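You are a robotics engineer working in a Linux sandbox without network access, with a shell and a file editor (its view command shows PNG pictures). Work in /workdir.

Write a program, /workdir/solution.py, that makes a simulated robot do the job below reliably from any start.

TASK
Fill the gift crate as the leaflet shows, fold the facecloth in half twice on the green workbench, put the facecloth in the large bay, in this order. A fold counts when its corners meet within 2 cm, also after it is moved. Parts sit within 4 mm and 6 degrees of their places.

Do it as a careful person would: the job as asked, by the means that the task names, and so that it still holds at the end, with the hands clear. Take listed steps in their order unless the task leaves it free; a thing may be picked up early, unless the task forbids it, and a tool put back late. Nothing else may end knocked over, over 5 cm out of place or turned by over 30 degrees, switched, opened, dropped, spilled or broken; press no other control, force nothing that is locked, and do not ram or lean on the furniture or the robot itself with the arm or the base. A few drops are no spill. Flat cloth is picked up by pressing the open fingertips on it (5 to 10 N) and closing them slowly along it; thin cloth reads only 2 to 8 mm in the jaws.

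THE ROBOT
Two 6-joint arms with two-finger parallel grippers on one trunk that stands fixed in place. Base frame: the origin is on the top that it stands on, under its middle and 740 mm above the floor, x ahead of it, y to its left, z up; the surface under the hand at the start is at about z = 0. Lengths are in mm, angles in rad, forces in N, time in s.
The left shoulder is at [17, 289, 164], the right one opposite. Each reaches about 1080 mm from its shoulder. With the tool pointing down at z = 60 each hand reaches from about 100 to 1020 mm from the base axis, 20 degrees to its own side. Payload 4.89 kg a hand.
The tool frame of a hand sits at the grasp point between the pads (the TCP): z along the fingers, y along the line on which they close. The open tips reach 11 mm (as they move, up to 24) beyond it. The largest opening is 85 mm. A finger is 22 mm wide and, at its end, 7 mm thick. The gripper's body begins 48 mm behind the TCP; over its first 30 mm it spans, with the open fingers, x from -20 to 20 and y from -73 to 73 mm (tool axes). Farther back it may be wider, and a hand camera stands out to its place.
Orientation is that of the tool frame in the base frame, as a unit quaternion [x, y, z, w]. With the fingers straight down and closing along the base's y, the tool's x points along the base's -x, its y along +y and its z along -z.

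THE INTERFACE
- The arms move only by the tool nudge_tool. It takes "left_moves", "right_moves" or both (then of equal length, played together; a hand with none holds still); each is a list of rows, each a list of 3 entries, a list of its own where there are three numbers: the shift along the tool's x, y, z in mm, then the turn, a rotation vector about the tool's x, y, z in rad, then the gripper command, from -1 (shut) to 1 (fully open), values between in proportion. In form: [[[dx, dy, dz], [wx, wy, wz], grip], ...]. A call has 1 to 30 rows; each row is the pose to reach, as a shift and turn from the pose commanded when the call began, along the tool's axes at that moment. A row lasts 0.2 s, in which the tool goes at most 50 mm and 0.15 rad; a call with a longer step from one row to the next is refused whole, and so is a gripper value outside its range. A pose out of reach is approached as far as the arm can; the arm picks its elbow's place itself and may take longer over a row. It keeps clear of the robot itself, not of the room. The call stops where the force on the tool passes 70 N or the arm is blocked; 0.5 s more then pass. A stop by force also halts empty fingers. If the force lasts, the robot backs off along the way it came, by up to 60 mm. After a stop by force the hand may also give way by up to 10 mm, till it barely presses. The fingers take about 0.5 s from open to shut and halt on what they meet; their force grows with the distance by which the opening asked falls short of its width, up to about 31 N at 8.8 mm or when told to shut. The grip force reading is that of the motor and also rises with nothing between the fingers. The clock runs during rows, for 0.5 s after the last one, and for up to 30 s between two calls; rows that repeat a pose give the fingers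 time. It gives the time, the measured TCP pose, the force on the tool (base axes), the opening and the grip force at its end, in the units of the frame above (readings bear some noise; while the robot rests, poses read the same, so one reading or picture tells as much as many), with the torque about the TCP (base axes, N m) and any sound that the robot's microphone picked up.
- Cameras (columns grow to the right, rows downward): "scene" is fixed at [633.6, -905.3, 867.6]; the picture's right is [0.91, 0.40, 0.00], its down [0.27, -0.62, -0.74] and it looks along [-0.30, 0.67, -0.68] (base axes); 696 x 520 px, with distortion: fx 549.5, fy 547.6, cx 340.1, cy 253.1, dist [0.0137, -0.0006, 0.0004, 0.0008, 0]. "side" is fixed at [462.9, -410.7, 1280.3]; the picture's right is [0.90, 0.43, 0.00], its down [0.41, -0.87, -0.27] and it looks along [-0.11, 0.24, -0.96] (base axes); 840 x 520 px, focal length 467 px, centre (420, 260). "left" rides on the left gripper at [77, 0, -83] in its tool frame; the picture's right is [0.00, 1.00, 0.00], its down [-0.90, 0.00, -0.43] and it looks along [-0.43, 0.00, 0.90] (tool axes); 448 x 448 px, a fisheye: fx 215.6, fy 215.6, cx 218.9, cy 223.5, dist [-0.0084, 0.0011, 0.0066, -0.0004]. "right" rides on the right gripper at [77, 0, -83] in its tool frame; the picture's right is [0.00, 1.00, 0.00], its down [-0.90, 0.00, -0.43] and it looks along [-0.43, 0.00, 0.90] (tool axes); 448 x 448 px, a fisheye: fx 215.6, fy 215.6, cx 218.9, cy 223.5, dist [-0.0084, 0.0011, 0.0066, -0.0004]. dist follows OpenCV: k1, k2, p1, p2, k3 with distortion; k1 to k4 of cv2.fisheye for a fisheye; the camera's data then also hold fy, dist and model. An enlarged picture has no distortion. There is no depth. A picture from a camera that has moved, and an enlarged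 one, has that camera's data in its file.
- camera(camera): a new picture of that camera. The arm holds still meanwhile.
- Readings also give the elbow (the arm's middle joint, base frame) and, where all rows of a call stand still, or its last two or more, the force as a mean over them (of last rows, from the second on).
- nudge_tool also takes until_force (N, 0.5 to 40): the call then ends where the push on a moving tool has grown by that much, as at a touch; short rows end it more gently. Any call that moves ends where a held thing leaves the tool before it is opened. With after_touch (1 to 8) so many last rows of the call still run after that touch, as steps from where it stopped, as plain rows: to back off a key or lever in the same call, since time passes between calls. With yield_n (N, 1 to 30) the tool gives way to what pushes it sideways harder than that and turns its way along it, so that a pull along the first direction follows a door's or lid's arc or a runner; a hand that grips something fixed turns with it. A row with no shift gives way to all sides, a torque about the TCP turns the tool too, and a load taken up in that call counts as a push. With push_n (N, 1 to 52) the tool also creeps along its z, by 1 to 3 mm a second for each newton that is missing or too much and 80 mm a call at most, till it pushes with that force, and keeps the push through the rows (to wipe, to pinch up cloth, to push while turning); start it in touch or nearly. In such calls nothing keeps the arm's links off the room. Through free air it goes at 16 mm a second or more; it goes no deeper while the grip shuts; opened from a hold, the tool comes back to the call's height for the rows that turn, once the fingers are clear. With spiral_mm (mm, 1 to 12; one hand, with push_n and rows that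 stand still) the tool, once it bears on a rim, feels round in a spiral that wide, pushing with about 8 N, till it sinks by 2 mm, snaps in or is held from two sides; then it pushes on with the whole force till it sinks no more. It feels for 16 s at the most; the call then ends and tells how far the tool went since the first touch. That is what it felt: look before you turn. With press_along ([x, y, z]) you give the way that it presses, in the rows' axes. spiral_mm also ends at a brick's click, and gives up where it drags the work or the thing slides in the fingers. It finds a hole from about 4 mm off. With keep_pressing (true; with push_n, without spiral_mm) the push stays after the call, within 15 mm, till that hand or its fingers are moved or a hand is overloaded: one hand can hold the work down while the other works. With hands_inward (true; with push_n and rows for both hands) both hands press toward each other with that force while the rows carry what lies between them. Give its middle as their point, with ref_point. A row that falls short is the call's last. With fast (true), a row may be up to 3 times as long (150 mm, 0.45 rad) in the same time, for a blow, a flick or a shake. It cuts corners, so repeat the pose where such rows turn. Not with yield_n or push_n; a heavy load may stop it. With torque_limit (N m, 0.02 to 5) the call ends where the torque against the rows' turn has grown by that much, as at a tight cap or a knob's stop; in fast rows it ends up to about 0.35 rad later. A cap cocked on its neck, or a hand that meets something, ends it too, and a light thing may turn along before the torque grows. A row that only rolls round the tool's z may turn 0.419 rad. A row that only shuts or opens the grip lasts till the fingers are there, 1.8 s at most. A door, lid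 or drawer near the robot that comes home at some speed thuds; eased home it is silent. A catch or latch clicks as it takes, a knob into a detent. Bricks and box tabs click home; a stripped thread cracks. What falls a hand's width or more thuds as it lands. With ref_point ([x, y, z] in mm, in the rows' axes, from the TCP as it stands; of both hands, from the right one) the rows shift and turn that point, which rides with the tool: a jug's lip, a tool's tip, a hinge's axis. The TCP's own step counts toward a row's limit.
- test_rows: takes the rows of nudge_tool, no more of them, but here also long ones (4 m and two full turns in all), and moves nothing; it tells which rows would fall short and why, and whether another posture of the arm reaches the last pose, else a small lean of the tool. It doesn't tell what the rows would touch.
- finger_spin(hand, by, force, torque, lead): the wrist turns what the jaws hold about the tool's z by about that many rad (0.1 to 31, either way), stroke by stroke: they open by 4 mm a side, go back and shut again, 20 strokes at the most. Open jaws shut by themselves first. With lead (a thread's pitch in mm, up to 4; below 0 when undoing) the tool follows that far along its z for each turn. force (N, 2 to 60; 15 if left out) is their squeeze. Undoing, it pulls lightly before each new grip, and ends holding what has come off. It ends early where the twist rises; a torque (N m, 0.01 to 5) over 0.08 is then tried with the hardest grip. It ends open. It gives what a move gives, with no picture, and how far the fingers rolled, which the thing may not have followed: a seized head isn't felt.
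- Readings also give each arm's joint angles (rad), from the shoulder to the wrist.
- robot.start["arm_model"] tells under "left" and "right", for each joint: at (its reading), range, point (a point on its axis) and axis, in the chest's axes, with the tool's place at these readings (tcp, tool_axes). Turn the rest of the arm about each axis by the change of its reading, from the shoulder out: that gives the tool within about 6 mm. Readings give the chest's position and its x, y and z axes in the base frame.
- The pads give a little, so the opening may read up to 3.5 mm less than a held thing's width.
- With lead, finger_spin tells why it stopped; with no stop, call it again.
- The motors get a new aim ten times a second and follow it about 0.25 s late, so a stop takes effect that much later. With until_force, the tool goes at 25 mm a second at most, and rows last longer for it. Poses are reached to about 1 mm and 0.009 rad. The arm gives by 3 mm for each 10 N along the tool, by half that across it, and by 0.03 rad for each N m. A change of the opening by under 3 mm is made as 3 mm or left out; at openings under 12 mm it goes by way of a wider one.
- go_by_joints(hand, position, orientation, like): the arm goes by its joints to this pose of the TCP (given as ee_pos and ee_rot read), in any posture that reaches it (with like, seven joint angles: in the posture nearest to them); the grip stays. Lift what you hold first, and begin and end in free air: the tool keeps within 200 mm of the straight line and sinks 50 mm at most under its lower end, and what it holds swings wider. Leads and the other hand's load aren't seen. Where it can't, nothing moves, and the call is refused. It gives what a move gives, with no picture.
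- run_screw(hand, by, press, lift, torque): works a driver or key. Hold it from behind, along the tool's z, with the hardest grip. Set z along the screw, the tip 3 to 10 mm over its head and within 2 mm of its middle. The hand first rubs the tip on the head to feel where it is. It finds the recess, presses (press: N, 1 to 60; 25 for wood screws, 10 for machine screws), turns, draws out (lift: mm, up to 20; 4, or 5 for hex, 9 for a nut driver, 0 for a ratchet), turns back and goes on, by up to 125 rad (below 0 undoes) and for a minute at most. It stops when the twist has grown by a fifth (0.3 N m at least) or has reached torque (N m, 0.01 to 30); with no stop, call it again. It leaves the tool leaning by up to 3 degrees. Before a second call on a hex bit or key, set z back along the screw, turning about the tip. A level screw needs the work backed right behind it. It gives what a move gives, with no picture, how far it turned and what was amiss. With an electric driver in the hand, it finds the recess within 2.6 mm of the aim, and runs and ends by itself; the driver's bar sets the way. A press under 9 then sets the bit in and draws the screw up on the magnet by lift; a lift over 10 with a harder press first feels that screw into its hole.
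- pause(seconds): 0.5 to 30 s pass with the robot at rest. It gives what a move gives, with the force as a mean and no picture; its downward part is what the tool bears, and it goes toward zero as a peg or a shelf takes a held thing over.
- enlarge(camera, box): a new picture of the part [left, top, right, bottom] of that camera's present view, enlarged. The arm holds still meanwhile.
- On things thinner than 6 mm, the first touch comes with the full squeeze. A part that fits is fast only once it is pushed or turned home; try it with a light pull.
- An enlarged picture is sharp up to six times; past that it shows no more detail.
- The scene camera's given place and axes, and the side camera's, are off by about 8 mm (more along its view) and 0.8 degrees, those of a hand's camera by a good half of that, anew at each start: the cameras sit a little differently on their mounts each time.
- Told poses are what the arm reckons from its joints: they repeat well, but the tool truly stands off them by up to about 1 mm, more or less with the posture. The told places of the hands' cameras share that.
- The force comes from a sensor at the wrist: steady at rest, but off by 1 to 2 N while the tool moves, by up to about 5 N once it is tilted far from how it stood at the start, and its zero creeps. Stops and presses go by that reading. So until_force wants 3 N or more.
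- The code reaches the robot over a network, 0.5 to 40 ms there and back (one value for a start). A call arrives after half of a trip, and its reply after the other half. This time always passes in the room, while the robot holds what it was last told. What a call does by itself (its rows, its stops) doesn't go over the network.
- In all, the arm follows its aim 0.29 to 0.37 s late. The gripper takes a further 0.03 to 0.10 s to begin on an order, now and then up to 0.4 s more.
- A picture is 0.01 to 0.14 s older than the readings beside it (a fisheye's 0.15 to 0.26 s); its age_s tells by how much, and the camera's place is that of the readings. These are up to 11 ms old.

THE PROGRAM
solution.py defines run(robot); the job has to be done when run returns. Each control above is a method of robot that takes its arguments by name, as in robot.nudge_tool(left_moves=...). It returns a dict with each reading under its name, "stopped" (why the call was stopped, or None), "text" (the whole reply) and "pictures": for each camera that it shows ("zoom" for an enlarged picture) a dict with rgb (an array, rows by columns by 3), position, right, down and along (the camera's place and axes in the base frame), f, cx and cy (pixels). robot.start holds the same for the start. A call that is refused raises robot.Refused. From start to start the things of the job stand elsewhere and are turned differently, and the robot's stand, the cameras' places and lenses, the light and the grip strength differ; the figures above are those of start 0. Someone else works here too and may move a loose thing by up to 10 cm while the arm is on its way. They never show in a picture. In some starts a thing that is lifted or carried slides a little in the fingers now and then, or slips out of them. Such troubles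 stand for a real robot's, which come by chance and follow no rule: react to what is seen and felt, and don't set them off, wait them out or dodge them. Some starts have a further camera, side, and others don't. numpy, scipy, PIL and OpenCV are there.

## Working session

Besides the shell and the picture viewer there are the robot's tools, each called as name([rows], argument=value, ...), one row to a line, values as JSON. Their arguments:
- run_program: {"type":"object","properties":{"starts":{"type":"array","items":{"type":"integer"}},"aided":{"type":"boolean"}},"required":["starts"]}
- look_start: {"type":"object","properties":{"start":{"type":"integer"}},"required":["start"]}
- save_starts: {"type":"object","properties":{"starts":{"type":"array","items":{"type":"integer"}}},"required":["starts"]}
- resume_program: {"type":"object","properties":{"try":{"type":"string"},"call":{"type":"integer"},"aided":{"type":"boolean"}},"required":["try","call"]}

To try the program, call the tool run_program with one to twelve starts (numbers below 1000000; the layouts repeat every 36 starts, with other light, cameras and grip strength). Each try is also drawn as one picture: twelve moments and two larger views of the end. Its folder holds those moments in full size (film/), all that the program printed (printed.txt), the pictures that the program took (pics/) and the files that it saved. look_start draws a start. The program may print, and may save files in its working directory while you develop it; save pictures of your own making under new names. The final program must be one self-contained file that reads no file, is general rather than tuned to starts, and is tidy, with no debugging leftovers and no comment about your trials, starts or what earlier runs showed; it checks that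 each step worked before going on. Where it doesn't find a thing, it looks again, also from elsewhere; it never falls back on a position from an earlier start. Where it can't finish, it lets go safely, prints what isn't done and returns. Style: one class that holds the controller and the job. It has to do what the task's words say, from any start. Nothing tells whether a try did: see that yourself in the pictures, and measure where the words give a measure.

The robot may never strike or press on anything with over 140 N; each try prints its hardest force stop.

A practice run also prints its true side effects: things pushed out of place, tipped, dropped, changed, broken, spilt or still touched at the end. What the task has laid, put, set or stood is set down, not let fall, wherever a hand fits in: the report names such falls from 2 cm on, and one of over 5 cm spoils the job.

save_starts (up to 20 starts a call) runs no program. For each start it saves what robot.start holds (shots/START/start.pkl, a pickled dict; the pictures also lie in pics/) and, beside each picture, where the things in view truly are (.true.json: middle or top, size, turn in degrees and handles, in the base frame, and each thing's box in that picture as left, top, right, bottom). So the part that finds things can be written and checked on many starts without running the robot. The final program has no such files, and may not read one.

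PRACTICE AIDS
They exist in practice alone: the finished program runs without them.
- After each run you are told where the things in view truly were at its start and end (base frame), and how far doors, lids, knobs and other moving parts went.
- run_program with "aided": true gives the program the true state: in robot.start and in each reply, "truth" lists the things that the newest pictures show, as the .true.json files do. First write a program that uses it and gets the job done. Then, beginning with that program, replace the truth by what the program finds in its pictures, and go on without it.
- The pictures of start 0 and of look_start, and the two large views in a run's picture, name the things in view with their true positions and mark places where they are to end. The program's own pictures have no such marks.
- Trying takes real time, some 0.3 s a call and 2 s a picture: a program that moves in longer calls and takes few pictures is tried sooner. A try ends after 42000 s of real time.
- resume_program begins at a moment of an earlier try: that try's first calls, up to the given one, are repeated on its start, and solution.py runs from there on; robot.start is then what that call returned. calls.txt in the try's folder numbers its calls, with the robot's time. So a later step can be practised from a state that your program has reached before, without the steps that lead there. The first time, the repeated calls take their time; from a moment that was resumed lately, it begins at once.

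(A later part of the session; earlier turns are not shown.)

```bash
cd /workdir; cat parts/00_head.py; cat parts/27_find.py
```

```text
"""Fill the gift crate, fold the facecloth in half twice and lay it in the large bay.

A pose is [x, y, z, lean_x, lean_y, yaw]: the tool points straight down, is turned by yaw
about the vertical and then leant by the level rotation vector (lean_x, lean_y).
Lengths are in mm, angles in rad, forces in N.
"""
import itertools

import cv2
import numpy as np
from scipy import ndimage
from scipy.optimize import least_squares
from scipy.spatial.distance import cdist
from scipy.spatial.transform import Rotation

HANDS = ("left", "right")
UP = np.array([0.0, 0.0, 1.0])
TOOL_DOWN = np.diag([-1.0, 1.0, -1.0])
FULL_GAP = 85.0

MOUNT_SLACK = (5.0, 5.0, 8.0, 0.01, 0.01, 0.01)
SLACK_FREE = (30.0, 30.0, 10.0, 0.2, 0.2, 0.4)
SLACK_NEAR = (5.0, 5.0, 3.0, 0.05, 0.05, 0.1)
SLACK_FIXED = (0.3, 0.3, 0.3, 0.003, 0.003, 0.003)
SLACK_LEVEL = (30.0, 30.0, 0.01, 1e-4, 1e-4, 0.3)
SLACK_RESTING = (10.0, 10.0, 0.2, 0.002, 0.002, 0.2)
SLACK_COARSE = (30.0, 30.0, 5.0, 0.01, 0.01, 0.3)

NAMES = {"long": "long divider", "short": "short divider", "pink": "pink bottle", "teal": "teal flask",
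         "orange": "orange bottle", "purple": "purple jar", "blue": "blue bottle"}

# Hue, its spread and the least saturation.
COLOURS = {"wood": (42.0, 12.5, 0.25), "brown": (20.0, 10.0, 0.28), "orange": (24.0, 9.0, 0.58),
           "bench": (132.0, 34.0, 0.08), "teal": (177.0, 11.0, 0.45), "blue": (218.0, 16.0, 0.4),
           "purple": (272.0, 20.0, 0.3), "pink": (342.0, 20.0, 0.18), "white": (0.0, 180.0, 0.0)}

BOARD_TOP, RIB_TOP = 8.0, 16.0
# The board and its ribs that hold the dividers upright, from the middle of the row of short ones: middle and half size.
BOARD = (0.0, -41.0, 135.0, 110.0)
RIBS = [(x, 0.0, 7.0, 14.0) for x in (-99.0, -33.0, 33.0, 99.0)] + [(x, 57.0, 6.0, 7.0) for x in (-49.0, 49.0)]
CRATE_HALF = (126.0, 129.0, 20.0)
CRATE_FLOOR, SLOT_TOP, CRATE_RIM = 5.0, 36.5, 40.0
# The middle of the large bay along the crate's x, and its half size.
LARGE_BAY = (27.0, 93.0, 123.0)
DIVIDERS = {"long": (122.5, 2.0, 18.0), "short": (22.5, 2.0, 18.0)}
# Radius, heights of shoulder and neck, radius of the cap, whole height.
BOTTLES = {"pink": (19.2, 52.0, 62.0, 10.1, 84.0), "teal": (20.0, 71.0, 79.0, 12.0, 96.0),
           "orange": (19.8, 59.5, 67.0, 16.7, 86.0), "purple": (20.5, 39.0, 41.5, 20.3, 56.0),
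           "blue": (19.5, 52.0, 61.0, 13.8, 78.0)}
# The leaflet's steps: each part with its place in the crate, x towards the large bay, and its turn.
STEPS = ([("long", -72.0, 0.0, np.pi / 2)] + [("short", -97.0, y, 0.0) for y in (-75.0, -25.0, 25.0, 75.0)]
         + [(kind, -97.0, 50.0 * bay - 100.0, 0.0) for bay, kind in enumerate(("pink", "teal", "orange", "purple", "blue"))])
LEAFLET_HALF = 210.0
LEAFLET_FACE = ((96.0, 2.0), (-45.0, 265.0))
CLOTH_SIDE = 300.0
# A pinch: the opening it starts with, and how far it lies from the side and from the held edge of the cloth.
PINCH_GAP, PINCH_ASIDE, PINCH_INSET = 50.0, 24.0, 46.0
PINCH_FORCE = 7.0
PACKET_GAP, RELEASE_GAP = 78.0, 34.0
# How far from the edge the inner fingertip rests to take up a hem, the end of the strip and the twice folded cloth.
HEM_REACH, STRIP_REACH, PACKET_REACH = 33.0, 36.0, 62.0
# The tilt that lowers the outer fingertip to the bench beside several layers.
LAYERS_TILT = 0.25
# How far the hem and the end of the strip come to lie beyond the fingers that let them go.
HEM_FLAP, STRIP_FLAP = 32.0, 26.0
# In the second fold the upper hem lies inside and gains, so it is laid a little slack and towards its near end.
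HEM_SLACK, HEM_SHIFT = 12.0, 10.0
# The least opening of fingers that hold two layers.
TWO_LAYERS = 5.6


class Job:
    """The controller of both arms and the job that they do."""

    def __init__(self, robot):
        self.robot = robot
        self.start = robot.start
        self.now = dict(robot.start)
        self.at_rest = True
        self.gap = {hand: FULL_GAP for hand in HANDS}
        self.mount = {hand: np.zeros(6) for hand in HANDS}
        self.lens = {hand: self.lens_in_tool(hand) for hand in HANDS}
        self.gain = {hand: np.ones(3) for hand in HANDS}
        self.held = {hand: None for hand in HANDS}
        self.things = {}
        self.bench = np.zeros((0, 2), np.float32)
        self.leaflet_home = None
        self.cloth = None
        self.peeled = False
        self.lane = None
        self.strips = []
        self.seated = []
        self.tried = []
        self.chance = np.random.default_rng(0)
        self.obstacles = {"mast": self.rings([(z, 36.0) for z in np.arange(0.0, 1000.0, 40.0)])[::3]}

    # ------------------------------------------------------------------ finding things

    def evidence(self, views, points, colour):
        """How well points match a colour, as a mean over the views; nan where none shows them."""
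        total, count = 0.0, 0.0
        for view in views:
            seen = self.visible(view, points)
            total = total + seen * self.sample(self.shade(view, colour), self.project(view, points))
            count = count + seen
        return np.where(count > 0, total / np.maximum(count, 1), np.nan)

    def search_level(self, kind, views, region, probes):
        """The best level pose of a large thing, by probes (points, colour, weight) on and around it."""
        places = np.array(list(itertools.product(np.arange(*region[0], 16.0), np.arange(*region[1], 16.0), [0.0])))
        found = []
        for yaw in np.arange(-0.6, 0.61, 0.1):
            axes = self.turn(UP * yaw)
            scores = sum(weight * np.nan_to_num(self.evidence(views, places[:, None] + points @ axes.T, colour), nan=0.4).mean(axis=1)
                         for points, colour, weight in probes)
            found.append((scores.max(), self.thing(kind, places[scores.argmax()], axes)))
        found.sort(key=lambda entry: -entry[0])
        return max((self.fit(thing, views, 24.0, SLACK_COARSE) for _, thing in found[:3]), key=lambda thing: thing["support"])

    def find_crate(self, views):
        ring = np.array([[x, y, 0.0] for x in np.linspace(-1, 1, 5) for y in np.linspace(-1, 1, 5) if max(abs(x), abs(y)) == 1])
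        probes = [(ring * 113.0 + UP * 40.0, "wood", 1.0), (ring * 60.0, "wood", 0.5), (ring * 145.0 + UP * 30.0, "wood", -1.0)]
        return self.search_level("crate", views, ((330.0, 720.0), (-330.0, 260.0)), probes)

    def find_leaflet(self, views):
        (front, _), (back, top) = LEAFLET_FACE
        across, rise = np.linspace(-195.0, 195.0, 9), np.linspace(0.03, 0.95, 5)

        def face(spots):
            return np.array([[front + (back - front) * share, y, top * share] for y, share in spots])

        inside = face([(y, share) for y in across for share in rise[[0, -1]]] + [(y, share) for y in across[[0, -1]] for share in rise])
        beside = face([(y, share) for y in (-230.0, 230.0) for share in rise / 2])
        before = np.array([[front + 14.0, y, 0.0] for y in across])
        probes = [(inside, "white", 1.0), (inside, "bench", -1.0), (beside, "bench", 0.7), (before, "bench", 0.7)]
        return self.search_level("leaflet", views, ((60.0, 400.0), (-330.0, 260.0)), probes)

    def blobs(self, view, colour, least, most):
        """Patches of a colour over the bench, of an area between these: their pixels, the largest first."""
        mask = cv2.morphologyEx((self.shade(view, colour) > 0.5).astype(np.uint8), cv2.MORPH_CLOSE, np.ones((3, 3)))
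        count, labels, stats, _ = cv2.connectedComponentsWithStats(mask)
        found = []
        for label in sorted(range(1, count), key=lambda label: -stats[label, 4])[:12]:
            pixels = np.argwhere(labels == label)[:, ::-1]
            point = self.on_level(view, pixels.mean(axis=0), 25.0)
            area = len(pixels) * ((point - self.eye(view)[0]) @ view["axes"][:, 2] / view["f"][0])**2
            if least < area < most and 80.0 < point[0] < 860.0 and abs(point[1]) < 780.0:
                found.append(pixels)
        return found

    def overlap(self, thing, views):
        """How well a thing's colours fill its outlines and stop at them, from -1 to 1."""
        inside, around = [], []
        for view in views:
            for points, colour in self.shape(thing["kind"]):
                middle = points.mean(axis=0)
                own, normals = self.silhouette(view, thing, points)
                own, normals = (values[self.visible(view, self.placed(thing, own))] for values in (own, normals))
                if len(own):
                    shade = self.shade(view, colour)
                    inside.append(self.sample(shade, self.project(view, self.placed(thing, middle + 0.7 * (own - middle)))))
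                    if colour != "white":
                        around.append(self.sample(shade, self.project(view, self.placed(thing, own)) + 4.0 * normals))
        if not around:
            return -1.0
        return float(np.concatenate(inside).mean() - np.concatenate(around).mean())

    def find_bottle(self, kind, views):
        """The bottle of a colour, standing or lying; None if the views don't show it."""
        radius, shoulder, _, _, height = BOTTLES[kind]
        standing, lying = [], []
        for view in views:
            for pixels in self.blobs(view, kind, 100.0, 9000.0)[:3]:
                for z, flip in itertools.product(np.linspace(0.0, shoulder + 8.0, 6), (0.0, np.pi)):
                    place = self.on_level(view, pixels.mean(axis=0), z + flip / np.pi * (height - shoulder))
                    standing.append(self.thing(kind, [*place[:2], height / 2 + 3.0], self.turn([flip, 0.0, 0.0])))
                for yaw, z in itertools.product(np.arange(0.0, 2 * np.pi, np.pi / 8), (radius + 3.0, radius + CRATE_RIM)):
                    axes = self.turn(UP * yaw) @ self.turn([0.0, np.pi / 2, 0.0])
                    place = self.on_level(view, pixels.mean(axis=0), z) + axes[:, 2] * (height - shoulder) * 0.4
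                    lying.append(self.thing(kind, place, axes))
        fits = [self.fit(guess, views, 12.0) for guesses in (standing, lying)
                for guess in sorted(guesses, key=lambda guess: -self.overlap(guess, views))[:4]]
        return max((thing for thing in fits if thing["support"] > 0.45 and self.rests(thing)),
                   key=lambda thing: thing["support"] + 0.5 * self.overlap(thing, views), default=None)

    def rests(self, thing):
        """Whether a part could be where it seems to be: on the bench, and not just drawn on the leaflet."""
        return (-12.0 < self.corners(thing)[:, 2].min() < CRATE_RIM + 15.0 and self.bench_room(thing["place"]) > -10.0
                and not self.inside(self.things["leaflet"], thing["place"] * [1.0, 1.0, 0.0] + UP * 20.0, -2.0))

    def settled(self, thing, views, reach):
        """A loose part fitted freely or as resting squarely on the bench or the board, whichever the views bear out."""
        thing = self.slid(self.fit(thing, views, reach, SLACK_NEAR), views)
        up = thing["axes"][2]
        if thing["kind"] in BOTTLES and abs(up[2]) < 0.7:
            square = self.unit(up * [1.0, 1.0, 0.0])
        else:
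            square = np.sign(up) * (np.abs(up) == np.abs(up).max())
        squared = dict(thing, axes=self.turn(np.cross(thing["axes"] @ square, UP)) @ thing["axes"])
        lowest = self.corners(squared)[:, 2].min()
        fits = [self.fit(dict(squared, place=thing["place"] + UP * (z - lowest)), views, reach, SLACK_RESTING)
                for z in np.linspace(0.0, BOARD_TOP, 3)]
        best = max(fits, key=lambda thing: thing["support"])
        free = max((self.fit(guess, views, reach, SLACK_NEAR) for guess in (thing, best)), key=lambda thing: thing["support"])
        return free if free["support"] > best["support"] + 0.06 and self.corners(free)[:, 2].min() > -3.0 else best

    def slid(self, thing, views):
        """A long divider shifted along itself to where the views show its ends; any other thing as it is."""
        if thing["kind"] != "long":
            return thing
        length, _, height = DIVIDERS["long"]
        along = np.arange(-220.0, 220.5, 1.0)
        lines = self.placed(thing, [[[x, 0.0, z] for x in along] for z in (3.0 - height, height - 3.0)])
        brown = np.nan_to_num(self.evidence(views, lines, "brown").min(axis=0) - 0.4)
        shifts = np.arange(-70.0, 70.5, 1.0)
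        beyond = np.abs(along - shifts[:, None]) - length
        scores = (-np.sign(beyond) * (np.abs(beyond) < 25.0)) @ brown - 0.03 * np.abs(shifts)
        return dict(thing, place=self.placed(thing, [shifts[scores.argmax()], 0.0, 0.0]))

    def divider_guesses(self, views):
        """Standing and lying dividers wherever the views agree on something brown."""
        grid = np.stack(np.meshgrid(np.arange(100.0, 820.0, 2.5), np.arange(-720.0, 420.0, 2.5), [0.0], indexing="ij"), axis=-1)[:, :, 0]
        maps = [np.nan_to_num(self.evidence(views, grid + UP * z, "brown")) for z in (6.0, 18.0, 25.0, 32.0)]
        guesses = []
        for footprint, height, tilt in ((np.mean(maps[1:], axis=0), 22.0, 0.0), (maps[0], 7.0, np.pi / 2)):
            for threshold in (0.4, 0.7):
                labels, count = ndimage.label(ndimage.gaussian_filter(footprint, 0.7) > threshold, np.ones((3, 3)))
                for label in range(1, count + 1):
                    points = grid[labels == label, :2].astype(np.float32)
                    if len(points) < 10:
                        continue
                    middle, sides, angle = cv2.minAreaRect(points)
                    yaw = np.radians(angle) + (np.pi / 2 if sides[1] > sides[0] else 0.0)
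                    if 25.0 < max(sides) < 300.0 and min(sides) < 70.0 and (min(sides) > 20.0 or not tilt):
                        kind = "long" if max(sides) > 100.0 else "short"
                        spare = max(DIVIDERS[kind][0] - max(sides) / 2 - 10.0, 0.0)
                        for slide, swing in itertools.product({-spare, 0.0, spare}, {0.0, tilt * (kind == "short")}):
                            guesses.append(self.thing(kind, np.r_[middle, height] + slide * self.heading(yaw),
                                                      self.turn(UP * (yaw + swing)) @ self.turn([tilt, 0.0, 0.0])))
        return guesses

    def find_dividers(self, views):
        """All dividers that the views show, the surest first."""
        fits = [self.fit(guess, views, 9.0) for guess in self.divider_guesses(views) if self.overlap(guess, views) > 0.1]
        found = []
        for thing in sorted(fits, key=lambda thing: -thing["support"] - self.overlap(thing, views) - 0.3 * (thing["kind"] == "long")):
            sure = thing["support"] > 0.5 or thing["support"] + self.overlap(thing, views) > 1.0
            if sure and self.rests(thing) and not any(self.inside(other, thing["place"], 19.0) for other in found):
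                found.append(thing)
        return found

    def inside(self, thing, point, margin):
        own = np.concatenate([points for points, _ in self.shape(thing["kind"])])
        local = (point - thing["place"]) @ thing["axes"]
        return bool(np.all((local > own.min(axis=0) - margin) & (local < own.max(axis=0) + margin)))
```

```bash
cd /workdir; cat parts/10_motion.py
```

```text
    # ------------------------------------------------------------------ geometry

    @staticmethod
    def turn(vector):
        return Rotation.from_rotvec(vector).as_matrix()

    @staticmethod
    def unit(vector):
        vector = np.asarray(vector, float)
        return vector / max(np.linalg.norm(vector), 1e-9)

    @staticmethod
    def heading(angle):
        return np.array([np.cos(angle), np.sin(angle), 0.0])

    @staticmethod
    def bearing(vector):
        return float(np.arctan2(vector[1], vector[0]))

    @staticmethod
    def wrap(angle, near=0.0, period=2 * np.pi):
        return near + (angle - near + period / 2) % period - period / 2

    @staticmethod
    def at(point, z=None, yaw=0.0, lean=(0.0, 0.0)):
        """A pose at this point, or over it at the height z."""
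        return np.array([point[0], point[1], point[2] if z is None else z, lean[0], lean[1], yaw], float)

    @staticmethod
    def shifted(pose, shift):
        return np.asarray(pose, float) + np.r_[shift, 0.0, 0.0, 0.0]

    def near(self, pose, other):
        """The same pose with its yaw changed by whole turns to that of another."""
        return self.at(pose, None, self.wrap(pose[5], other[5]), pose[3:5])

    def lean_to(self, way, angle):
        """The lean that swings the fingertips towards a level direction."""
        return (np.cross(self.unit([way[0], way[1], 0.0]), UP) * angle)[:2]

    def axes(self, pose):
        return self.turn([pose[3], pose[4], 0.0]) @ self.turn([0.0, 0.0, pose[5]]) @ TOOL_DOWN

    def pose_of(self, hand, point, axes):
        """The pose with these tool axes, its yaw in the range that the wrist has there."""
        swing = np.cross(-UP, axes[:, 2])
        lean = self.unit(swing) * np.arctan2(np.linalg.norm(swing), -axes[2, 2])
        yaw = self.bearing((self.turn(-lean) @ axes @ TOOL_DOWN)[:, 0])
        return self.unwound(hand, self.at(point, None, yaw, lean))

    # ------------------------------------------------------------------ the arms' shape

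    @staticmethod
    def other(hand):
        return HANDS[1 - HANDS.index(hand)]

    @staticmethod
    def base(hand):
        return np.array([60.0, 420.0 if hand == "left" else -420.0, 164.0])

    def outward(self, hand, point):
        """The heading of the arm that holds its tool upright at this point."""
        way = np.asarray(point[:2]) - self.base(hand)[:2]
        aside = np.arcsin(134.0 / max(np.linalg.norm(way), 134.0))
        return self.bearing(way) + (aside if hand == "left" else -aside)

    def twist(self, hand, pose):
        """How far the wrist is rolled from the middle of its range, in the sense of the yaw."""
        axes = self.axes(pose)
        cross = np.cross(axes[:, 2], np.cross(UP, self.heading(self.outward(hand, pose[:3] - 242.0 * axes[:, 2]))))
        return -np.arctan2(cross @ axes[:, 1], -cross @ axes[:, 0])

    def unwound(self, hand, pose):
        """The same pose with its yaw changed by whole turns into the range of the wrist."""
        twist = self.twist(hand, pose)
        return self.at(pose, None, self.wrap(pose[5] - twist, self.outward(hand, pose)) + twist, pose[3:5])

    def posture(self, hand, pose):
        """Joint angles and link capsules of the elbow-up arm at a pose; None if out of reach."""
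        side = 1.0 if hand == "right" else -1.0
        axes, base = self.axes(pose), self.base(hand)
        wrist = pose[:3] - 242.0 * axes[:, 2]
        if np.linalg.norm((wrist - base)[:2]) < 150.0:
            return None
        heading = self.outward(hand, wrist)
        ahead = self.heading(heading)
        inward = side * np.cross(UP, ahead)
        cross = side * np.cross(axes[:, 2], inward)
        if np.linalg.norm(cross) < 0.25:
            return None
        cross = self.unit(cross)
        knuckle = wrist - 100.0 * cross
        forearm_end = knuckle - 127.0 * inward
        out, rise = (forearm_end - base) @ ahead, forearm_end[2] - base[2]
        span = np.hypot(out, rise)
        if not 170.0 < span < 795.0:
            return None
        shoulder_lean = np.arctan2(out, rise) - np.arccos((425.0**2 + span**2 - 392.0**2) / (850.0 * span))
        elbow_bend = np.pi - np.arccos((425.0**2 + 392.0**2 - span**2) / (850.0 * 392.0))
        pitch = shoulder_lean + elbow_bend - np.arctan2(cross @ ahead, cross[2]) + np.pi / 2
        bend = np.arccos(np.clip(axes[:, 2] @ inward, -1.0, 1.0))
        roll = side * np.arctan2(cross @ axes[:, 1], -cross @ axes[:, 0])
        joints = np.array([side * heading, shoulder_lean, 0.0, elbow_bend, pitch, bend, roll])
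        limits = np.array(self.start["arm_model"][hand]["range"])
        if np.any((joints < limits[:, 0] + 0.03)[[0, 1, 3, 4, 5, 6]] | (joints > limits[:, 1] - 0.03)[[0, 1, 3, 4, 5, 6]]):
            return None
        shoulder = base + 138.0 * inward
        elbow = shoulder + 425.0 * (np.sin(shoulder_lean) * ahead + np.cos(shoulder_lean) * UP)
        camera = pose[:3] + axes @ [80.0, 0.0, -98.0]
        links = [(shoulder, elbow, 59.0), (shoulder + 20.0 * inward, base, 62.0), (elbow + 9.0 * inward, elbow - 111.0 * inward, 57.0),
                 (elbow - 131.0 * inward, forearm_end, 41.0), (forearm_end - 20.0 * inward, knuckle + 5.0 * inward, 43.0),
                 (knuckle - 10.0 * cross, wrist + 10.0 * cross, 43.0), (wrist - 20.0 * axes[:, 2], pose[:3] - 115.0 * axes[:, 2], 42.0),
                 (camera, pose[:3] - 125.0 * axes[:, 2], 26.0)]
        return {"joints": joints, "links": links}

    @staticmethod
    def tip_reach(gap):
        """How far the fingertips stand beyond the TCP."""
        return float(np.interp(gap, [0, 20, 43, 60, 75, 85], [24.0, 24.0, 22.0, 19.0, 15.0, 11.0]))

    def hand_boxes(self, gap):
        """The gripper as boxes (middle, half size) in the tool frame."""
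        tip, half = self.tip_reach(gap), gap / 2
        boxes = [((0.0, 0.0, -70.0), (20.0, 62.0 + 0.13 * gap, 22.0))]
        for side in (-1.0, 1.0):
            boxes.append(((0.0, side * (half + 3.75), tip - 19.0), (11.0, 3.75, 19.0)))
            boxes.append(((0.0, side * (half + 10.0), tip - 38.0), (14.0, 10.0, 10.0)))
            boxes.append(((0.0, side * (half + 17.0), tip - 58.0), (19.0, 20.0, 10.0)))
        return boxes

    @staticmethod
    def link_distance(points, a, b):
        along = np.clip((points - a) @ (b - a) / ((b - a) @ (b - a)), 0.0, 1.0)
        return np.linalg.norm(points - a - along[:, None] * (b - a), axis=1)

    def arm_spheres(self, hand, pose, gap, fingers=True):
        """An arm with its gripper as spheres: rows of middle and radius."""
        posture = self.posture(hand, pose)
        links = [(a, b, radius + (0.0 if number else 15.0)) for number, (a, b, radius) in enumerate(posture["links"] if posture else [])]
        spheres = [np.c_[np.linspace(a, b, 2 + int(np.linalg.norm(b - a) / 30)), np.full(2 + int(np.linalg.norm(b - a) / 30), radius)]
                   for a, b, radius in links]
        for y, z, radius in ((gap / 2, 10.0, 14.0), (gap / 2 + 8.0, -20.0, 18.0), (gap / 4 + 28.0, -55.0, 26.0), (20.0, -90.0, 34.0))[0 if fingers else 2:]:
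            spheres.append(np.c_[pose[:3] + np.array([[0.0, y, z], [0.0, -y, z]]) @ self.axes(pose).T, [radius] * 2])
        return np.concatenate(spheres)

    @staticmethod
    def spheres_apart(first, second):
        return float((cdist(first[:, :3], second[:, :3]) - first[:, 3:] - second[:, 3]).min())

    def arms_apart(self, poses, gap=FULL_GAP, fingers=True):
        return self.spheres_apart(*(self.arm_spheres(hand, poses[hand], gap, fingers) for hand in HANDS))

    def clearance(self, hand, pose, gap=FULL_GAP, ignore=(), load=True, only_arm=False, pinching=False):
        """The least distance of arm, gripper and load from the known things and the bench top.

        A hand that pinches cloth has none of the things between its fingers, and its low wrist keeps farther off them.
        """
        posture = self.posture(hand, pose)
        if posture is None:
            return -1000.0
        axes = self.axes(pose)
        least = min(min(a[2], b[2]) - radius for a, b, radius in posture["links"])
        clouds = [cloud for name, cloud in self.obstacles.items() if name not in ignore]
        points = np.concatenate(clouds) if clouds else np.full((1, 3), 1e4)
        for number, (a, b, radius) in enumerate(posture["links"]):
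            nearest = self.link_distance(points[points[:, 2] > min(a[2], b[2]) - radius - 100.0], a, b).min(initial=1e4)
            least = min(least, nearest - radius - (20.0 if pinching and number > 2 else 0.0))
        if only_arm:
            return float(least)
        local = (points[np.linalg.norm(points - pose[:3], axis=1) < 260.0] - pose[:3]) @ axes
        boxes = self.hand_boxes(gap)
        if pinching:
            boxes.append(((0.0, 0.0, self.tip_reach(gap) - 19.0), (11.0, gap / 2, 19.0)))
        if load and self.held[hand]:
            corners = self.corners(self.held[hand])
            boxes.append(((corners.max(axis=0) + corners.min(axis=0)) / 2, np.ptp(corners, axis=0) / 2))
        for middle, half in boxes:
            beyond = np.abs(local - middle) - half
            apart = np.linalg.norm(np.maximum(beyond, 0.0), axis=1) + np.minimum(beyond.max(axis=1), 0.0)
            least = min(least, apart.min(initial=1e4))
            if middle[2] < -25.0:
                least = min(least, pose[2] + axes[2] @ middle - np.abs(axes[2]) @ half)
        return float(least)

    def way_clearance(self, hand, path, gap, floor=-np.inf):
        """The least clearance along a path, from the things and from the other arm; it ends early under the floor."""
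        other, least = self.other(hand), np.inf
        spheres = self.arm_spheres(other, self.pose(other), self.gap[other])
        for a, b in zip(path, path[1:]):
            for pose in np.linspace(a, b, 2 + int(np.linalg.norm((b - a) * [1, 1, 1, 200, 200, 100]) / 30))[1:]:
                apart = self.spheres_apart(self.arm_spheres(hand, pose, gap), spheres)
                least = min(least, self.clearance(hand, pose, gap), apart - 18.0)
                if least <= floor:
                    return least
        return least

    def ways(self, hand, here, goal):
        """Paths from one pose to another: up, across and down at first, then by ever other detours."""
        top = max(here[2], goal[2])
        for pull, rise in sorted(itertools.product((0.0, 70.0, 140.0, -80.0), (0.0, 30.0, 70.0, 130.0, 210.0, 300.0)),
                                 key=lambda way: abs(way[0]) + way[1]):
            ends = [self.at(pose, min(top + rise, max(top, 480.0)), pose[5], pose[3:5]) for pose in (here, goal)]
            middle = (ends[0] + ends[1]) / 2
            middle = self.shifted(middle, pull * self.unit((self.base(hand) - middle[:3]) * [1, 1, 0]))
            if min(here[2], goal[2]) > 230.0 and not pull and not rise:
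                yield [here, goal]
            yield [here, ends[0], middle, ends[1], goal]
        chance = np.random.default_rng(0)
        for spread in np.linspace(60.0, 220.0, 250):
            vias = [self.shifted(pose, chance.uniform(-spread, spread, 3) + 60.0 * UP) for pose in (here, goal)]
            yield [here, *(self.at(via, max(via[2], 160.0), via[5], via[3:5]) for via in vias), goal]

    def plan_way(self, hand, goal, gap):
        """The first of the ways that keeps clear, or else the clearest, and its clearance."""
        here, best = self.pose(hand), (-np.inf, [goal])
        wanted = min(28.0, self.clearance(hand, here, gap), self.way_clearance(hand, [goal, goal], gap)) - 4.0
        for number, path in enumerate(self.ways(hand, here, goal)):
            least = self.way_clearance(hand, path, gap, best[0] + 1.0)
            if least > best[0] + 1.0:
                best = (least, [pose for before, pose in zip(path, path[1:]) if np.abs(pose - before).max() > 1e-6] or [goal])
            if best[0] >= wanted or (number >= 24 and best[0] > 12.0):
                break
        return best

    # ------------------------------------------------------------------ moving

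    def call(self, name, **arguments):
        try:
            reply = getattr(self.robot, name)(**arguments)
        except self.robot.Refused as refusal:
            raise RuntimeError(f"the robot refused a call: {refusal}") from refusal
        self.now.update(reply)
        self.at_rest = name in ("pause", "camera", "enlarge")
        return reply

    def tool(self, hand):
        """The measured place and axes of a tool."""
        return np.array(self.now[hand + "_ee_pos"], float), Rotation.from_quat(self.now[hand + "_ee_rot"]).as_matrix()

    def pose(self, hand):
        return self.pose_of(hand, *self.tool(hand))

    def opening(self, hand):
        return self.now[hand + "_finger_gap"]

    def row(self, hand, shift=(0.0, 0.0, 0.0), turn=(0.0, 0.0, 0.0)):
        return [[float(v) for v in shift], [float(v) for v in turn], float(2.0 * self.gap[hand] / FULL_GAP - 1.0)]

    def drive(self, paths, step=46.0, **options):
        """Lead one or both hands through equally many poses. True if they got to the end."""
        paths = {hand: [np.asarray(pose, float) for pose in path] for hand, path in paths.items()}
        last = {hand: self.pose(hand) for hand in paths}
        for _ in range(40):
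            last = {hand: self.near(self.pose(hand), last[hand]) for hand in paths}
            origin = {hand: self.tool(hand) for hand in paths}
            rows = {hand: [] for hand in paths}
            first = next(iter(paths))
            while paths[first] and len(rows[first]) < 30:
                ways = {hand: path[0] - last[hand] for hand, path in paths.items()}
                count = max(1, int(np.ceil(max(max(np.linalg.norm(way[:3]) / step,
                                                   (np.linalg.norm(way[3:5]) + abs(way[5])) / min(0.135, step / 110))
                                               for way in ways.values()))))
                for hand, (place, axes) in origin.items():
                    last[hand] = last[hand] + ways[hand] / count
                    turn = Rotation.from_matrix(axes.T @ self.axes(last[hand])).as_rotvec()
                    rows[hand].append(self.row(hand, axes.T @ (last[hand][:3] - place), turn))
                    if count == 1:
                        paths[hand].pop(0)
                if max(np.linalg.norm(made[-1][1]) for made in rows.values()) > 2.3:
                    break
            if self.call("nudge_tool", **{hand + "_moves": made for hand, made in rows.items()}, **options)["stopped"]:
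                return False
            if any(np.linalg.norm(self.tool(hand)[0] - last[hand][:3]) > 16.0 for hand in paths):
                self.now["stopped"] = "it cannot get there"
                return False
            if not paths[first]:
                return True
        return False

    def move(self, hand, *path, gap=None, **options):
        if gap is not None:
            self.gap[hand] = float(gap)
        return self.drive({hand: path}, **options)

    def set_gap(self, hands, gap, rows=1, **options):
        """Open or shut one or both grippers where they stand; more rows make it slower."""
        moves = {}
        for hand in [hands] if isinstance(hands, str) else hands:
            moves[hand + "_moves"] = []
            for between in np.linspace(self.gap[hand], gap, rows + 1)[1:]:
                self.gap[hand] = float(between)
                moves[hand + "_moves"].append(self.row(hand))
        return self.call("nudge_tool", **moves, **options)

    def go(self, hand, *path, **options):
        if not self.move(hand, *path, **options):
            raise RuntimeError(f"the {hand} arm was stopped: {self.now['stopped']}")

    def go_exactly(self, hand, goal, **options):
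        for _ in range(3):
            self.go(hand, goal, **options)
            if np.abs((self.pose(hand) - goal) * [1, 1, 0.5, 60, 60, 120]).max() < 0.15:
                break

    def back_out(self, hand):
        """Bring a hand that stands too near to something, or at the end of its reach, step by step to where it has more room."""
        def room(pose):
            return self.way_clearance(hand, [pose, pose], self.gap[hand])

        home, path = self.home(hand), [self.pose(hand)]
        while len(path) < 8 and room(path[-1]) < 15.0:
            poses = [self.shifted(path[-1], 25.0 * self.unit(way)) for way in itertools.product((0, -1, 1), (0, -1, 1), (0, 1))]
            path.append(max(poses, key=lambda pose: room(pose) - np.linalg.norm((pose - home)[:3]) / 50.0))
        self.move(hand, *path, step=20.0)

    def travel(self, hand, goal, gap=None):
        """Go to a pose by a way that keeps clear of everything known; an empty other hand makes room."""
        goal = self.unwound(hand, goal)
        widest = max(self.gap[hand], gap or 0.0)
        least, path = self.plan_way(hand, goal, widest)
        if least < 10.0 and not self.held[self.other(hand)] and not self.parked(self.other(hand)) and not self.parked(hand, goal):
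            self.park(self.other(hand))
            least, path = self.plan_way(hand, goal, widest)
        if least < -4.0:
            self.back_out(hand)
            least, path = self.plan_way(hand, goal, widest)
        if least < -4.0:
            raise RuntimeError(f"no clear way for the {hand} arm")
        self.go(hand, *path, gap=gap, step=36.0 if self.held[hand] else 46.0)

    def home(self, hand):
        """A pose out of the way: as far to the arm's own side as the things there allow."""
        side = 1.0 if hand == "left" else -1.0
        poses = [self.at(self.base(hand) + 430.0 * self.heading(-side * angle), 420.0) for angle in (-0.1, 0.1, 0.3, 0.5, 0.7)]
        return max(poses, key=lambda pose: min(self.clearance(hand, pose, only_arm=True), 35.0))

    def parked(self, hand, pose=None):
        return np.linalg.norm((self.pose(hand) if pose is None else pose)[:3] - self.home(hand)[:3]) < 30.0

    def park(self, hand):
        if not self.parked(hand):
            self.travel(hand, self.home(hand))

    def right_arms(self):
        """Bring an arm that stands in another posture into the one with the elbow up."""
        for hand in HANDS:
            posture = self.posture(hand, self.pose(hand))
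            if posture is None or np.abs(posture["joints"] - self.now[hand + "_joint angles"]).max() > 0.4:
                self.call("go_by_joints", hand=hand, position=self.home(hand)[:3].tolist(), orientation=[0, 1, 0, 0],
                          like=self.posture(hand, self.home(hand))["joints"].tolist())
```

```bash
cd /workdir; cat exp/debug.py exp/d9.py; cat tools/dr.py; python3 tools/dr.py 056 | head -120
```

```text
import pickle, builtins, traceback, time, functools
_f = open('log.txt', 'w') if __name__ != 'solution' else None
def fmt(x):
    if isinstance(x, (np.ndarray, float, np.floating)): return np.round(x, 2).tolist()
    if isinstance(x, dict) and 'place' in x and 'kind' in x:
        return '%s@%s z%s yaw%.1f sup%.2f' % (x['kind'], np.round(x['place'], 1).tolist(), np.round(x['axes'][:, 2], 3).tolist(), np.degrees(np.arctan2(x['axes'][1, 0], x['axes'][0, 0])), x['support'])
    if isinstance(x, (list, tuple)) and len(x) < 8: return [fmt(y) for y in x]
    if isinstance(x, (str, int, bool, type(None), np.bool_)): return x
    return '..'
def log(*a): builtins.print(*[fmt(x) for x in a], file=_f, flush=True)
def print(*a): log('PRINT', *[str(x) for x in a], *([traceback.format_exc()] if a[0].startswith(('Stopped', 'While')) else []))
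class Dbg(Job):
    def __init__(s, robot):
        s.n = 0; s.calls = 0; s.truth = robot.start.get('truth'); s.tag = ''; s.depth = 0; s.stack = []
        super().__init__(robot)
        pickle.dump(robot.start, open('start.pkl', 'wb'))
    @classmethod
    def resume(cls, robot):
        import base64, zlib
        _, STATE, par = min(STATES, key=lambda v: abs(v[0] - robot.start['time_s'])); globals().update(par); log('PARAM', str(par))
        s = cls.__new__(cls); s.__dict__.update(pickle.loads(zlib.decompress(base64.b64decode(STATE))))
        s.robot = robot; s.n = 0; s.truth = robot.start.get('truth'); s.tag = ''; s.depth = 0; s.stack = []
        s.now.update(robot.start)
        return s
    def call(s, name, **a):
        r = super().call(name, **a); s.calls += 1
        if r.get('truth'): s.truth = r['truth']
        if r['stopped']: log('  ' * s.depth, 'STOP', s.calls, r['stopped'][r['stopped'].find(':') + 1:][:50], *[x for h in HANDS if h + '_moves' in a for x in (s.pose(h), r[h + '_force'])])
        for l in r['text'].split('\n'):
            if 'reach' in l and name == 'nudge_tool': log('SHORT', s.calls, l[:260], s.pose('left'), s.pose('right'))
            if 'sound' in l or 'hear' in l or 'thud' in l: log('SOUND', s.calls, l)
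        return r
    def th(s, name):
        T = (s.truth['things'] if isinstance(s.truth, dict) else s.truth) or []
        return [t for t in T if name in t['name']]
    def look(s, hand, points=None, margin=0.0):
        v = super().look(hand, points, margin); s.n += 1
        v['id'] = s.n
        pickle.dump(dict(v, truth=s.truth, mount=dict(s.mount), gain=dict(s.gain), call=s.calls, tag=s.tag or '/'.join(s.stack), things=dict(s.things), held={h: s.held[h] and dict(s.held[h]) for h in HANDS}, seated=list(s.seated), now={k: x for k, x in s.now.items() if k not in ('pictures', 'truth')}), open('v%03d.pkl' % s.n, 'wb'))
        return v
    def note(s, name, thing):
        if thing and not (s.stack and s.stack[-1] in ('make_room', 'slide_leaflet')):
            T = sorted(s.th(thing['kind']), key=lambda t: np.linalg.norm(np.array(t['centre']) - thing['place']))[:1]
            log('  ' * s.depth, 'note v%d' % s.n, name, thing, *['TRUE %s yaw %s tilt %s' % (t['centre'], t.get('yaw'), t.get('tilt')) for t in T])
        super().note(name, thing)
    def note_carried(s, hand, thing):
        T = sorted(s.th(thing['kind']), key=lambda t: np.linalg.norm(np.array(t['centre']) - thing['place']))[:1]
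        log('  ' * s.depth, 'carried v%d' % s.n, thing, 'moved', thing['place'] - s.carried(hand)['place'], 'gap', s.opening(hand), *['TRUE %s yaw %s tilt %s' % (t['centre'], t.get('yaw'), t.get('tilt')) for t in T])
        super().note_carried(hand, thing)
    def set_gap(s, hands, gap, rows=1, **o):
        r = super().set_gap(hands, gap, rows, **o)
        if gap > 0 and getattr(s, 'snaps', 0) and rows > 2: s.snap('open')
        if gap == 0: log('  ' * s.depth, 'shut', *[x for h in ([hands] if isinstance(hands, str) else hands) for x in (s.pose(h), s.opening(h), r[h + '_force'])])
        return r
    def show(s, h, *a): log(s.calls, s.now['time_s'], *a, h, s.pose(h), s.now[h + '_force'], s.opening(h), s.now[h + '_grip_force'])
    def save(s):
        pickle.dump({k: ({a: x for a, x in v.items() if a not in ('pictures', 'truth')} if k == 'now' else v) for k, v in s.__dict__.items() if k not in ('robot', 'start', 'n', 'calls', 'truth', 'tag', 'depth', 'stack')}, open('state%03d.pkl' % s.calls, 'wb'))
def traced(name):
    f = getattr(Job, name)
    def g(s, *a, **k):
        log('  ' * s.depth + '>', name, 'call', s.calls, 't', s.now['time_s'], *a, *([s.pose(a[0]), s.now[a[0] + '_torque']] if name in ('lower', 'rub') else [])); s.depth += 1; s.stack.append(name)
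        if s.depth == 1: s.save()
        try:
            r = f(s, *a, **k)
            if r is not None: log('  ' * s.depth + '=', r)
            return r
        finally: s.depth -= 1; s.stack.pop()
    setattr(Dbg, name, g)
for _n in 'overview calibrate measure_leaflet survey add_parts back_out set_down make_room slide_leaflet fill pick lift take hand_over seat lower rub withdraw in_place find_crate_again'.split():
    if hasattr(Job, _n): traced(_n)

class Cl(Dbg):
    k = 0; snaps = False; until = 1e9; folds = 0; packets = 0
    def snap(s, tag):
        if s.snaps:
            for h in HANDS:
                p, A = s.tool(h)
                if p[2] > 130 or s.parked(h): continue
                v = Job.look(s, h, [p + 10 * A[:, 2], p + 70 * A[:, 2]], 45.0); s.k += 1; cv2.imwrite('hand%02d_%s%s.jpg' % (s.k, h[0], tag), v['rgb'][:, :, ::-1])
            s.cl('snap ' + tag)
    def own(s):
        return next((t['own_corners'] for t in s.th('facecloth') if 'own_corners' in t), None)
    def cl(s, tag):
        for t in s.th('facecloth'): log('CLOTH', tag, 'v%d' % s.n, 'call', s.calls, 't', s.now['time_s'], str(np.array(t['own_corners']).astype(int).tolist()).replace(' ', ''), t['lies_open'], t['top_z'])
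        for t in s.th('leaflet'):
            if np.linalg.norm(np.subtract(getattr(s, 'leaf', t['centre']), t['centre'])) > 2: log('LEAFLET MOVED', s.leaf, t['centre'])
            s.leaf = t['centre']
    def lead(s, stances, step=22.0):
        super().lead(stances, step); log('  lead', s.calls, *[x for h in stances[0] for x in (s.pose(h), s.now[h + '_force'], s.opening(h))])
        if s.gap['left'] < 30: s.snap('lead')
    def work_jaws(s, hands, *a, **k):
        super().work_jaws(hands, *a, **k); log('  jaws', s.calls, *[x for h in hands for x in (s.pose(h), s.now[h + '_force'], s.opening(h))])
    def see_cloth(s, *a, **k):
        if s.now['time_s'] > s.until: raise TimeoutError('time')
        o = super().see_cloth(*a, **k); s.cl('see'); Q, fill = s.rectangle(o); log('RECT', Q[:, :2].round(), np.linalg.norm(Q - np.roll(Q, -1, 0), axis=1), fill, s.share(o)); s.save(); return o
    def report(s, kind, *a):
        import json
        log('REPORT', json.dumps(dict(kind=kind, v=s.n, call=s.calls, t=s.now['time_s'], own=s.own(), data=a, P={k: globals()[k] for k in s.shown}, yaw=s.bearing(s.things['crate']['axes'][:, 0])), default=lambda x: np.round(x, 1).tolist()))
    shown = ()
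    def make_room_to_fold(s): super().make_room_to_fold(); log('LANE', s.lane, s.strips); s.leaf = None; del s.leaf
    def spread(s, pairs, peel): log('STAGE', 'peel' if peel else 'spread', s.calls); super().spread(pairs, peel)
    def tug(s, ways): log('STAGE', 'tug', s.calls); super().tug(ways)
    def first_fold(s, Q): log('STAGE fold1', s.calls); s.folds += 1; return super().first_fold(Q)
    def second_fold(s, Q): log('STAGE fold2', s.calls); s.packets += 1; return super().second_fold(Q)
    def put_away(s, Q): log('STAGE away', s.calls); super().put_away(Q)
    def in_reach(s, st):
        r = super().in_reach(st)
        if not r: log('PRINT out of reach')
        return r

class Ex(Cl):
    drop = False
    def seat(s, hand, step, way):
        s.drop = step not in s.dropped and s.rng.random() < {'short': 1.0, 'long': 0.6}.get(step[0], 0.5); s.dropped.add(step)
        super().seat(hand, step, way)
    def call(s, name, **a):
        h = next((h for h in HANDS if s.held[h] and h + '_moves' in a), None)
        if s.drop and name == 'nudge_tool' and h:
            s.drop = False; rows = a[h + '_moves']; k = int(s.rng.integers(0, len(rows))); rows = [list(r) for r in rows[:k + 2]]
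            for r in rows[k:]: r[2] = 2 * (s.held[h]['width'] + 25) / 85 - 1
            super().call(name, **{h + '_moves': rows}); log('DROP', s.held[h]['kind'], s.pose(h)[:3], 'rel', (s.pose(h)[:3] - s.things['crate']['place']) @ s.things['crate']['axes'])
            r = super().call(name, **{h + '_moves': [[[0, 0, 0], [0, 0, 0], -1]]})
            s.now['stopped'] = 'scripted'; return dict(r, stopped='scripted')
        return super().call(name, **a)
    def fill(s, step):
        t = s.now['time_s']
        try: super().fill(step); log('FILLED', step[0], s.now['time_s'] - t)
        except RuntimeError:
            log('FAILED', step[0], s.now['time_s'] - t); s.fails += 1; s.empty_hands()
            if step[0] == 'long' or s.fails > 1: raise TimeoutError('give up')
    def stow_cloth(s): pass
    def return_leaflet(s): pass
def run(robot):
    s = Ex(robot); s.dropped = set(); s.fails = 0; s.rng = np.random.default_rng(int(abs(robot.start['left_ee_pos'][0]) * 10))
    try: s.run()
    except Exception: log(traceback.format_exc())
    log('END', s.calls, s.now['time_s'])
import sys,re,glob,collections
for f in sorted(glob.glob('/workdir/runs/%s_start*/log.txt'%sys.argv[1])):
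    L=open(f).read().split('\n'); print('==',f.split('/')[-2]); d=None; tr=collections.Counter()
    for i,l in enumerate(L):
        if l.startswith('DROP'): d=(i,re.sub(r'\.\d+','',l[l.index('rel')+4:]).replace(' ',''))
        if l.startswith('PRINT Trying'): tr[re.sub(r'the |short divider|long divider|\w+ (bottle|flask|jar)','',l[20:])[:34].strip()]+=1
        if l.startswith(('FILLED','FAILED')):
            k=l.split()
            if k[0]=='FAILED' or sum(tr.values())>2+(d is not None): print('  ',k[0],k[1],k[2][:4],'L%d'%(d[0] if d else i),d and d[1],{a:b for a,b in tr.items() if 'scripted' not in a and not (a.startswith('is not seen') and b==1)})
            elif d: print('   ok',k[1],k[2][:3],d[1])
            d=None; tr=collections.Counter()
== 056_start20
   FAILED short 600. L65 [-96,-75,104] {'right arm was stopped: it cannot g': 1, 'cannot be made out in fingers': 4, 'is no longer where it was seen': 1, 'right arm was stopped: stopped in': 3, 'fingers did not get': 1}
   FILLED short 766. L346 [-67,-32,202] {'is no longer where it was seen': 1, 'cannot be made out in fingers': 5, 'does not go into its place': 1}
   FILLED short 397. L682 [-62,9,200] {'is no longer where it was seen': 3}
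   FAILED short 782. L984 None {'there is no room to take': 2, 'is no longer where it was seen': 6, 'right arm was stopped: it cannot g': 3, 'fingers met something on their way': 1}
== 056_start27
   ok short 62. [-76,-197,155]
   ok short 67. [-40,-157,156]
   FILLED short 181. L158 [-78,-160,155] {'is no longer where it was seen': 2, 'fingers met something on their way': 1}
   FAILED short 866. L397 [-69,-24,163] {'there is no room to take': 7, 'is no longer where it was seen': 3}
   ok teal 23. [-96,-50,207]
== 056_start40
   ok short 70. [-64,-162,157]
   ok short 69. [-32,-135,155]
   ok short 175 [-63,-14,199]
   FAILED short 495. L375 None {'right arm was stopped: stopped in': 3, 'is no longer where it was seen': 4, 'fingers did not get': 1, 'there is no room to take': 1, 'left arm was stopped: stopped in r': 1, 'fingers met something on their way': 2}
   ok pink 93. [22,-44,199]
   ok teal 170 [-48,-42,208]
== 056_start41
   FILLED long 180. L48 [-72,-0,199] {'fingers did not get': 2}
   ok short 76. [-65,-151,156]
   ok short 75. [-10,-118,155]
   FILLED short 440. L298 [-81,8,200] {'fingers did not get': 7, 'there is no room to take': 1, 'hands cannot reach each other': 1}
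   ok short 151 [-97,74,136]
   ok teal 79. [-17,-25,218]
   FILLED orange 217. L497 [32,-223,231] {'is no longer where it was seen': 2, 'fingers did not get': 2}
   ok purple 113 [-116,-45,203]
   ok blue 78. [-82,83,200]
== 056_start42
   ok long 125 [-57,-29,155]
   ok short 68. [-89,-186,156]
   ok short 78. [-95,-24,104]
   FAILED short 835. L204 [-72,-2,200] {'fingers did not get': 1, 'is no longer where it was seen': 1, 'there is no room to take': 2, 'was not found': 1, 'right arm was stopped: stopped in': 5}
   FAILED short 669. L668 None {'right arm was stopped: stopped in': 11, 'right arm was stopped: it cannot g': 1}
== 056_start43
   ok long 131 [117,-220,147]
   FAILED short 485. L95 [-98,-74,105] {'is not seen in its place': 2, 'cannot be made out in fingers': 9}
   FILLED short 228. L337 [-97,-60,155] {'is no longer where it was seen': 2}
   ok short 199 [-96,24,135]
   FAILED short 728. L701 None {'is no longer where it was seen': 5, 'there is no room to take': 7}
== 056_start44
   ok short 87. [-91,-137,155]
   FAILED short 421. L109 [-96,-23,103] {'cannot be made out in fingers': 3, 'fingers met something on their way': 4, 'right arm was stopped: stopped in': 1, 'is no longer where it was seen': 2}
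   ok short 101 [-96,24,105]
   FILLED short 243. L319 [-72,27,202] {'is no longer where it was seen': 2}
   FAILED teal 962. L400 [-164,-434,243] {'is not seen in its place': 2, 'does not go into its place': 9}
== 056_start45
   ok long 139 [-55,-5,190]
   ok short 71. [-100,-114,156]
   FILLED short 138. L139 [-66,-78,152] {'is not seen in its place': 2, 'right arm was stopped: stopped in': 1}
   ok short 146 [-96,25,135]
   ok short 156 [-57,-7,203]
   ok orange 106 [-92,-29,233]
   FAILED purple 303. L438 [-96,50,166] {'there is no room to take': 1, 'is no longer where it was seen': 5, 'hands cannot reach each other': 3, 'right arm was stopped: stopped in': 1}
   ok blue 75. [-71,72,199]
== 056_start46
   ok long 144 [-35,-134,156]
   FILLED short 419. L100 [-96,-75,130] {'does not go into its place': 2, 'cannot be made out in fingers': 3}
   ok short 64. [-63,-76,157]
   ok short 204 [-59,-16,200]
   FAILED short 1106 L747 None {'there is no room to take': 5, 'is no longer where it was seen': 5, 'right arm was stopped: stopped in': 1, 'left arm was stopped: stopped in r': 1}
   FAILED short 1182 L1086 None {'no clear way for left arm': 1, 'there is no room to take': 8, 'was not found': 1, 'is no longer where it was seen': 2, 'left arm was stopped: stopped in r': 1}
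== 056_start47
   ok long 181 [-72,-0,156]
   ok short 67. [-123,-213,156]
   ok short 111 [-34,-169,155]
   ok short 145 [-70,-3,205]
   FILLED short 175. L268 [-79,47,151] {'right arm was stopped: stopped in': 1, 'right arm was stopped: it cannot g': 1}
   ok pink 78. [-49,-138,200]
   FAILED teal 476. L460 None {'right arm was stopped: stopped in': 1, 'was not found': 11}
   ok orange 167 [-84,-8,199]
```

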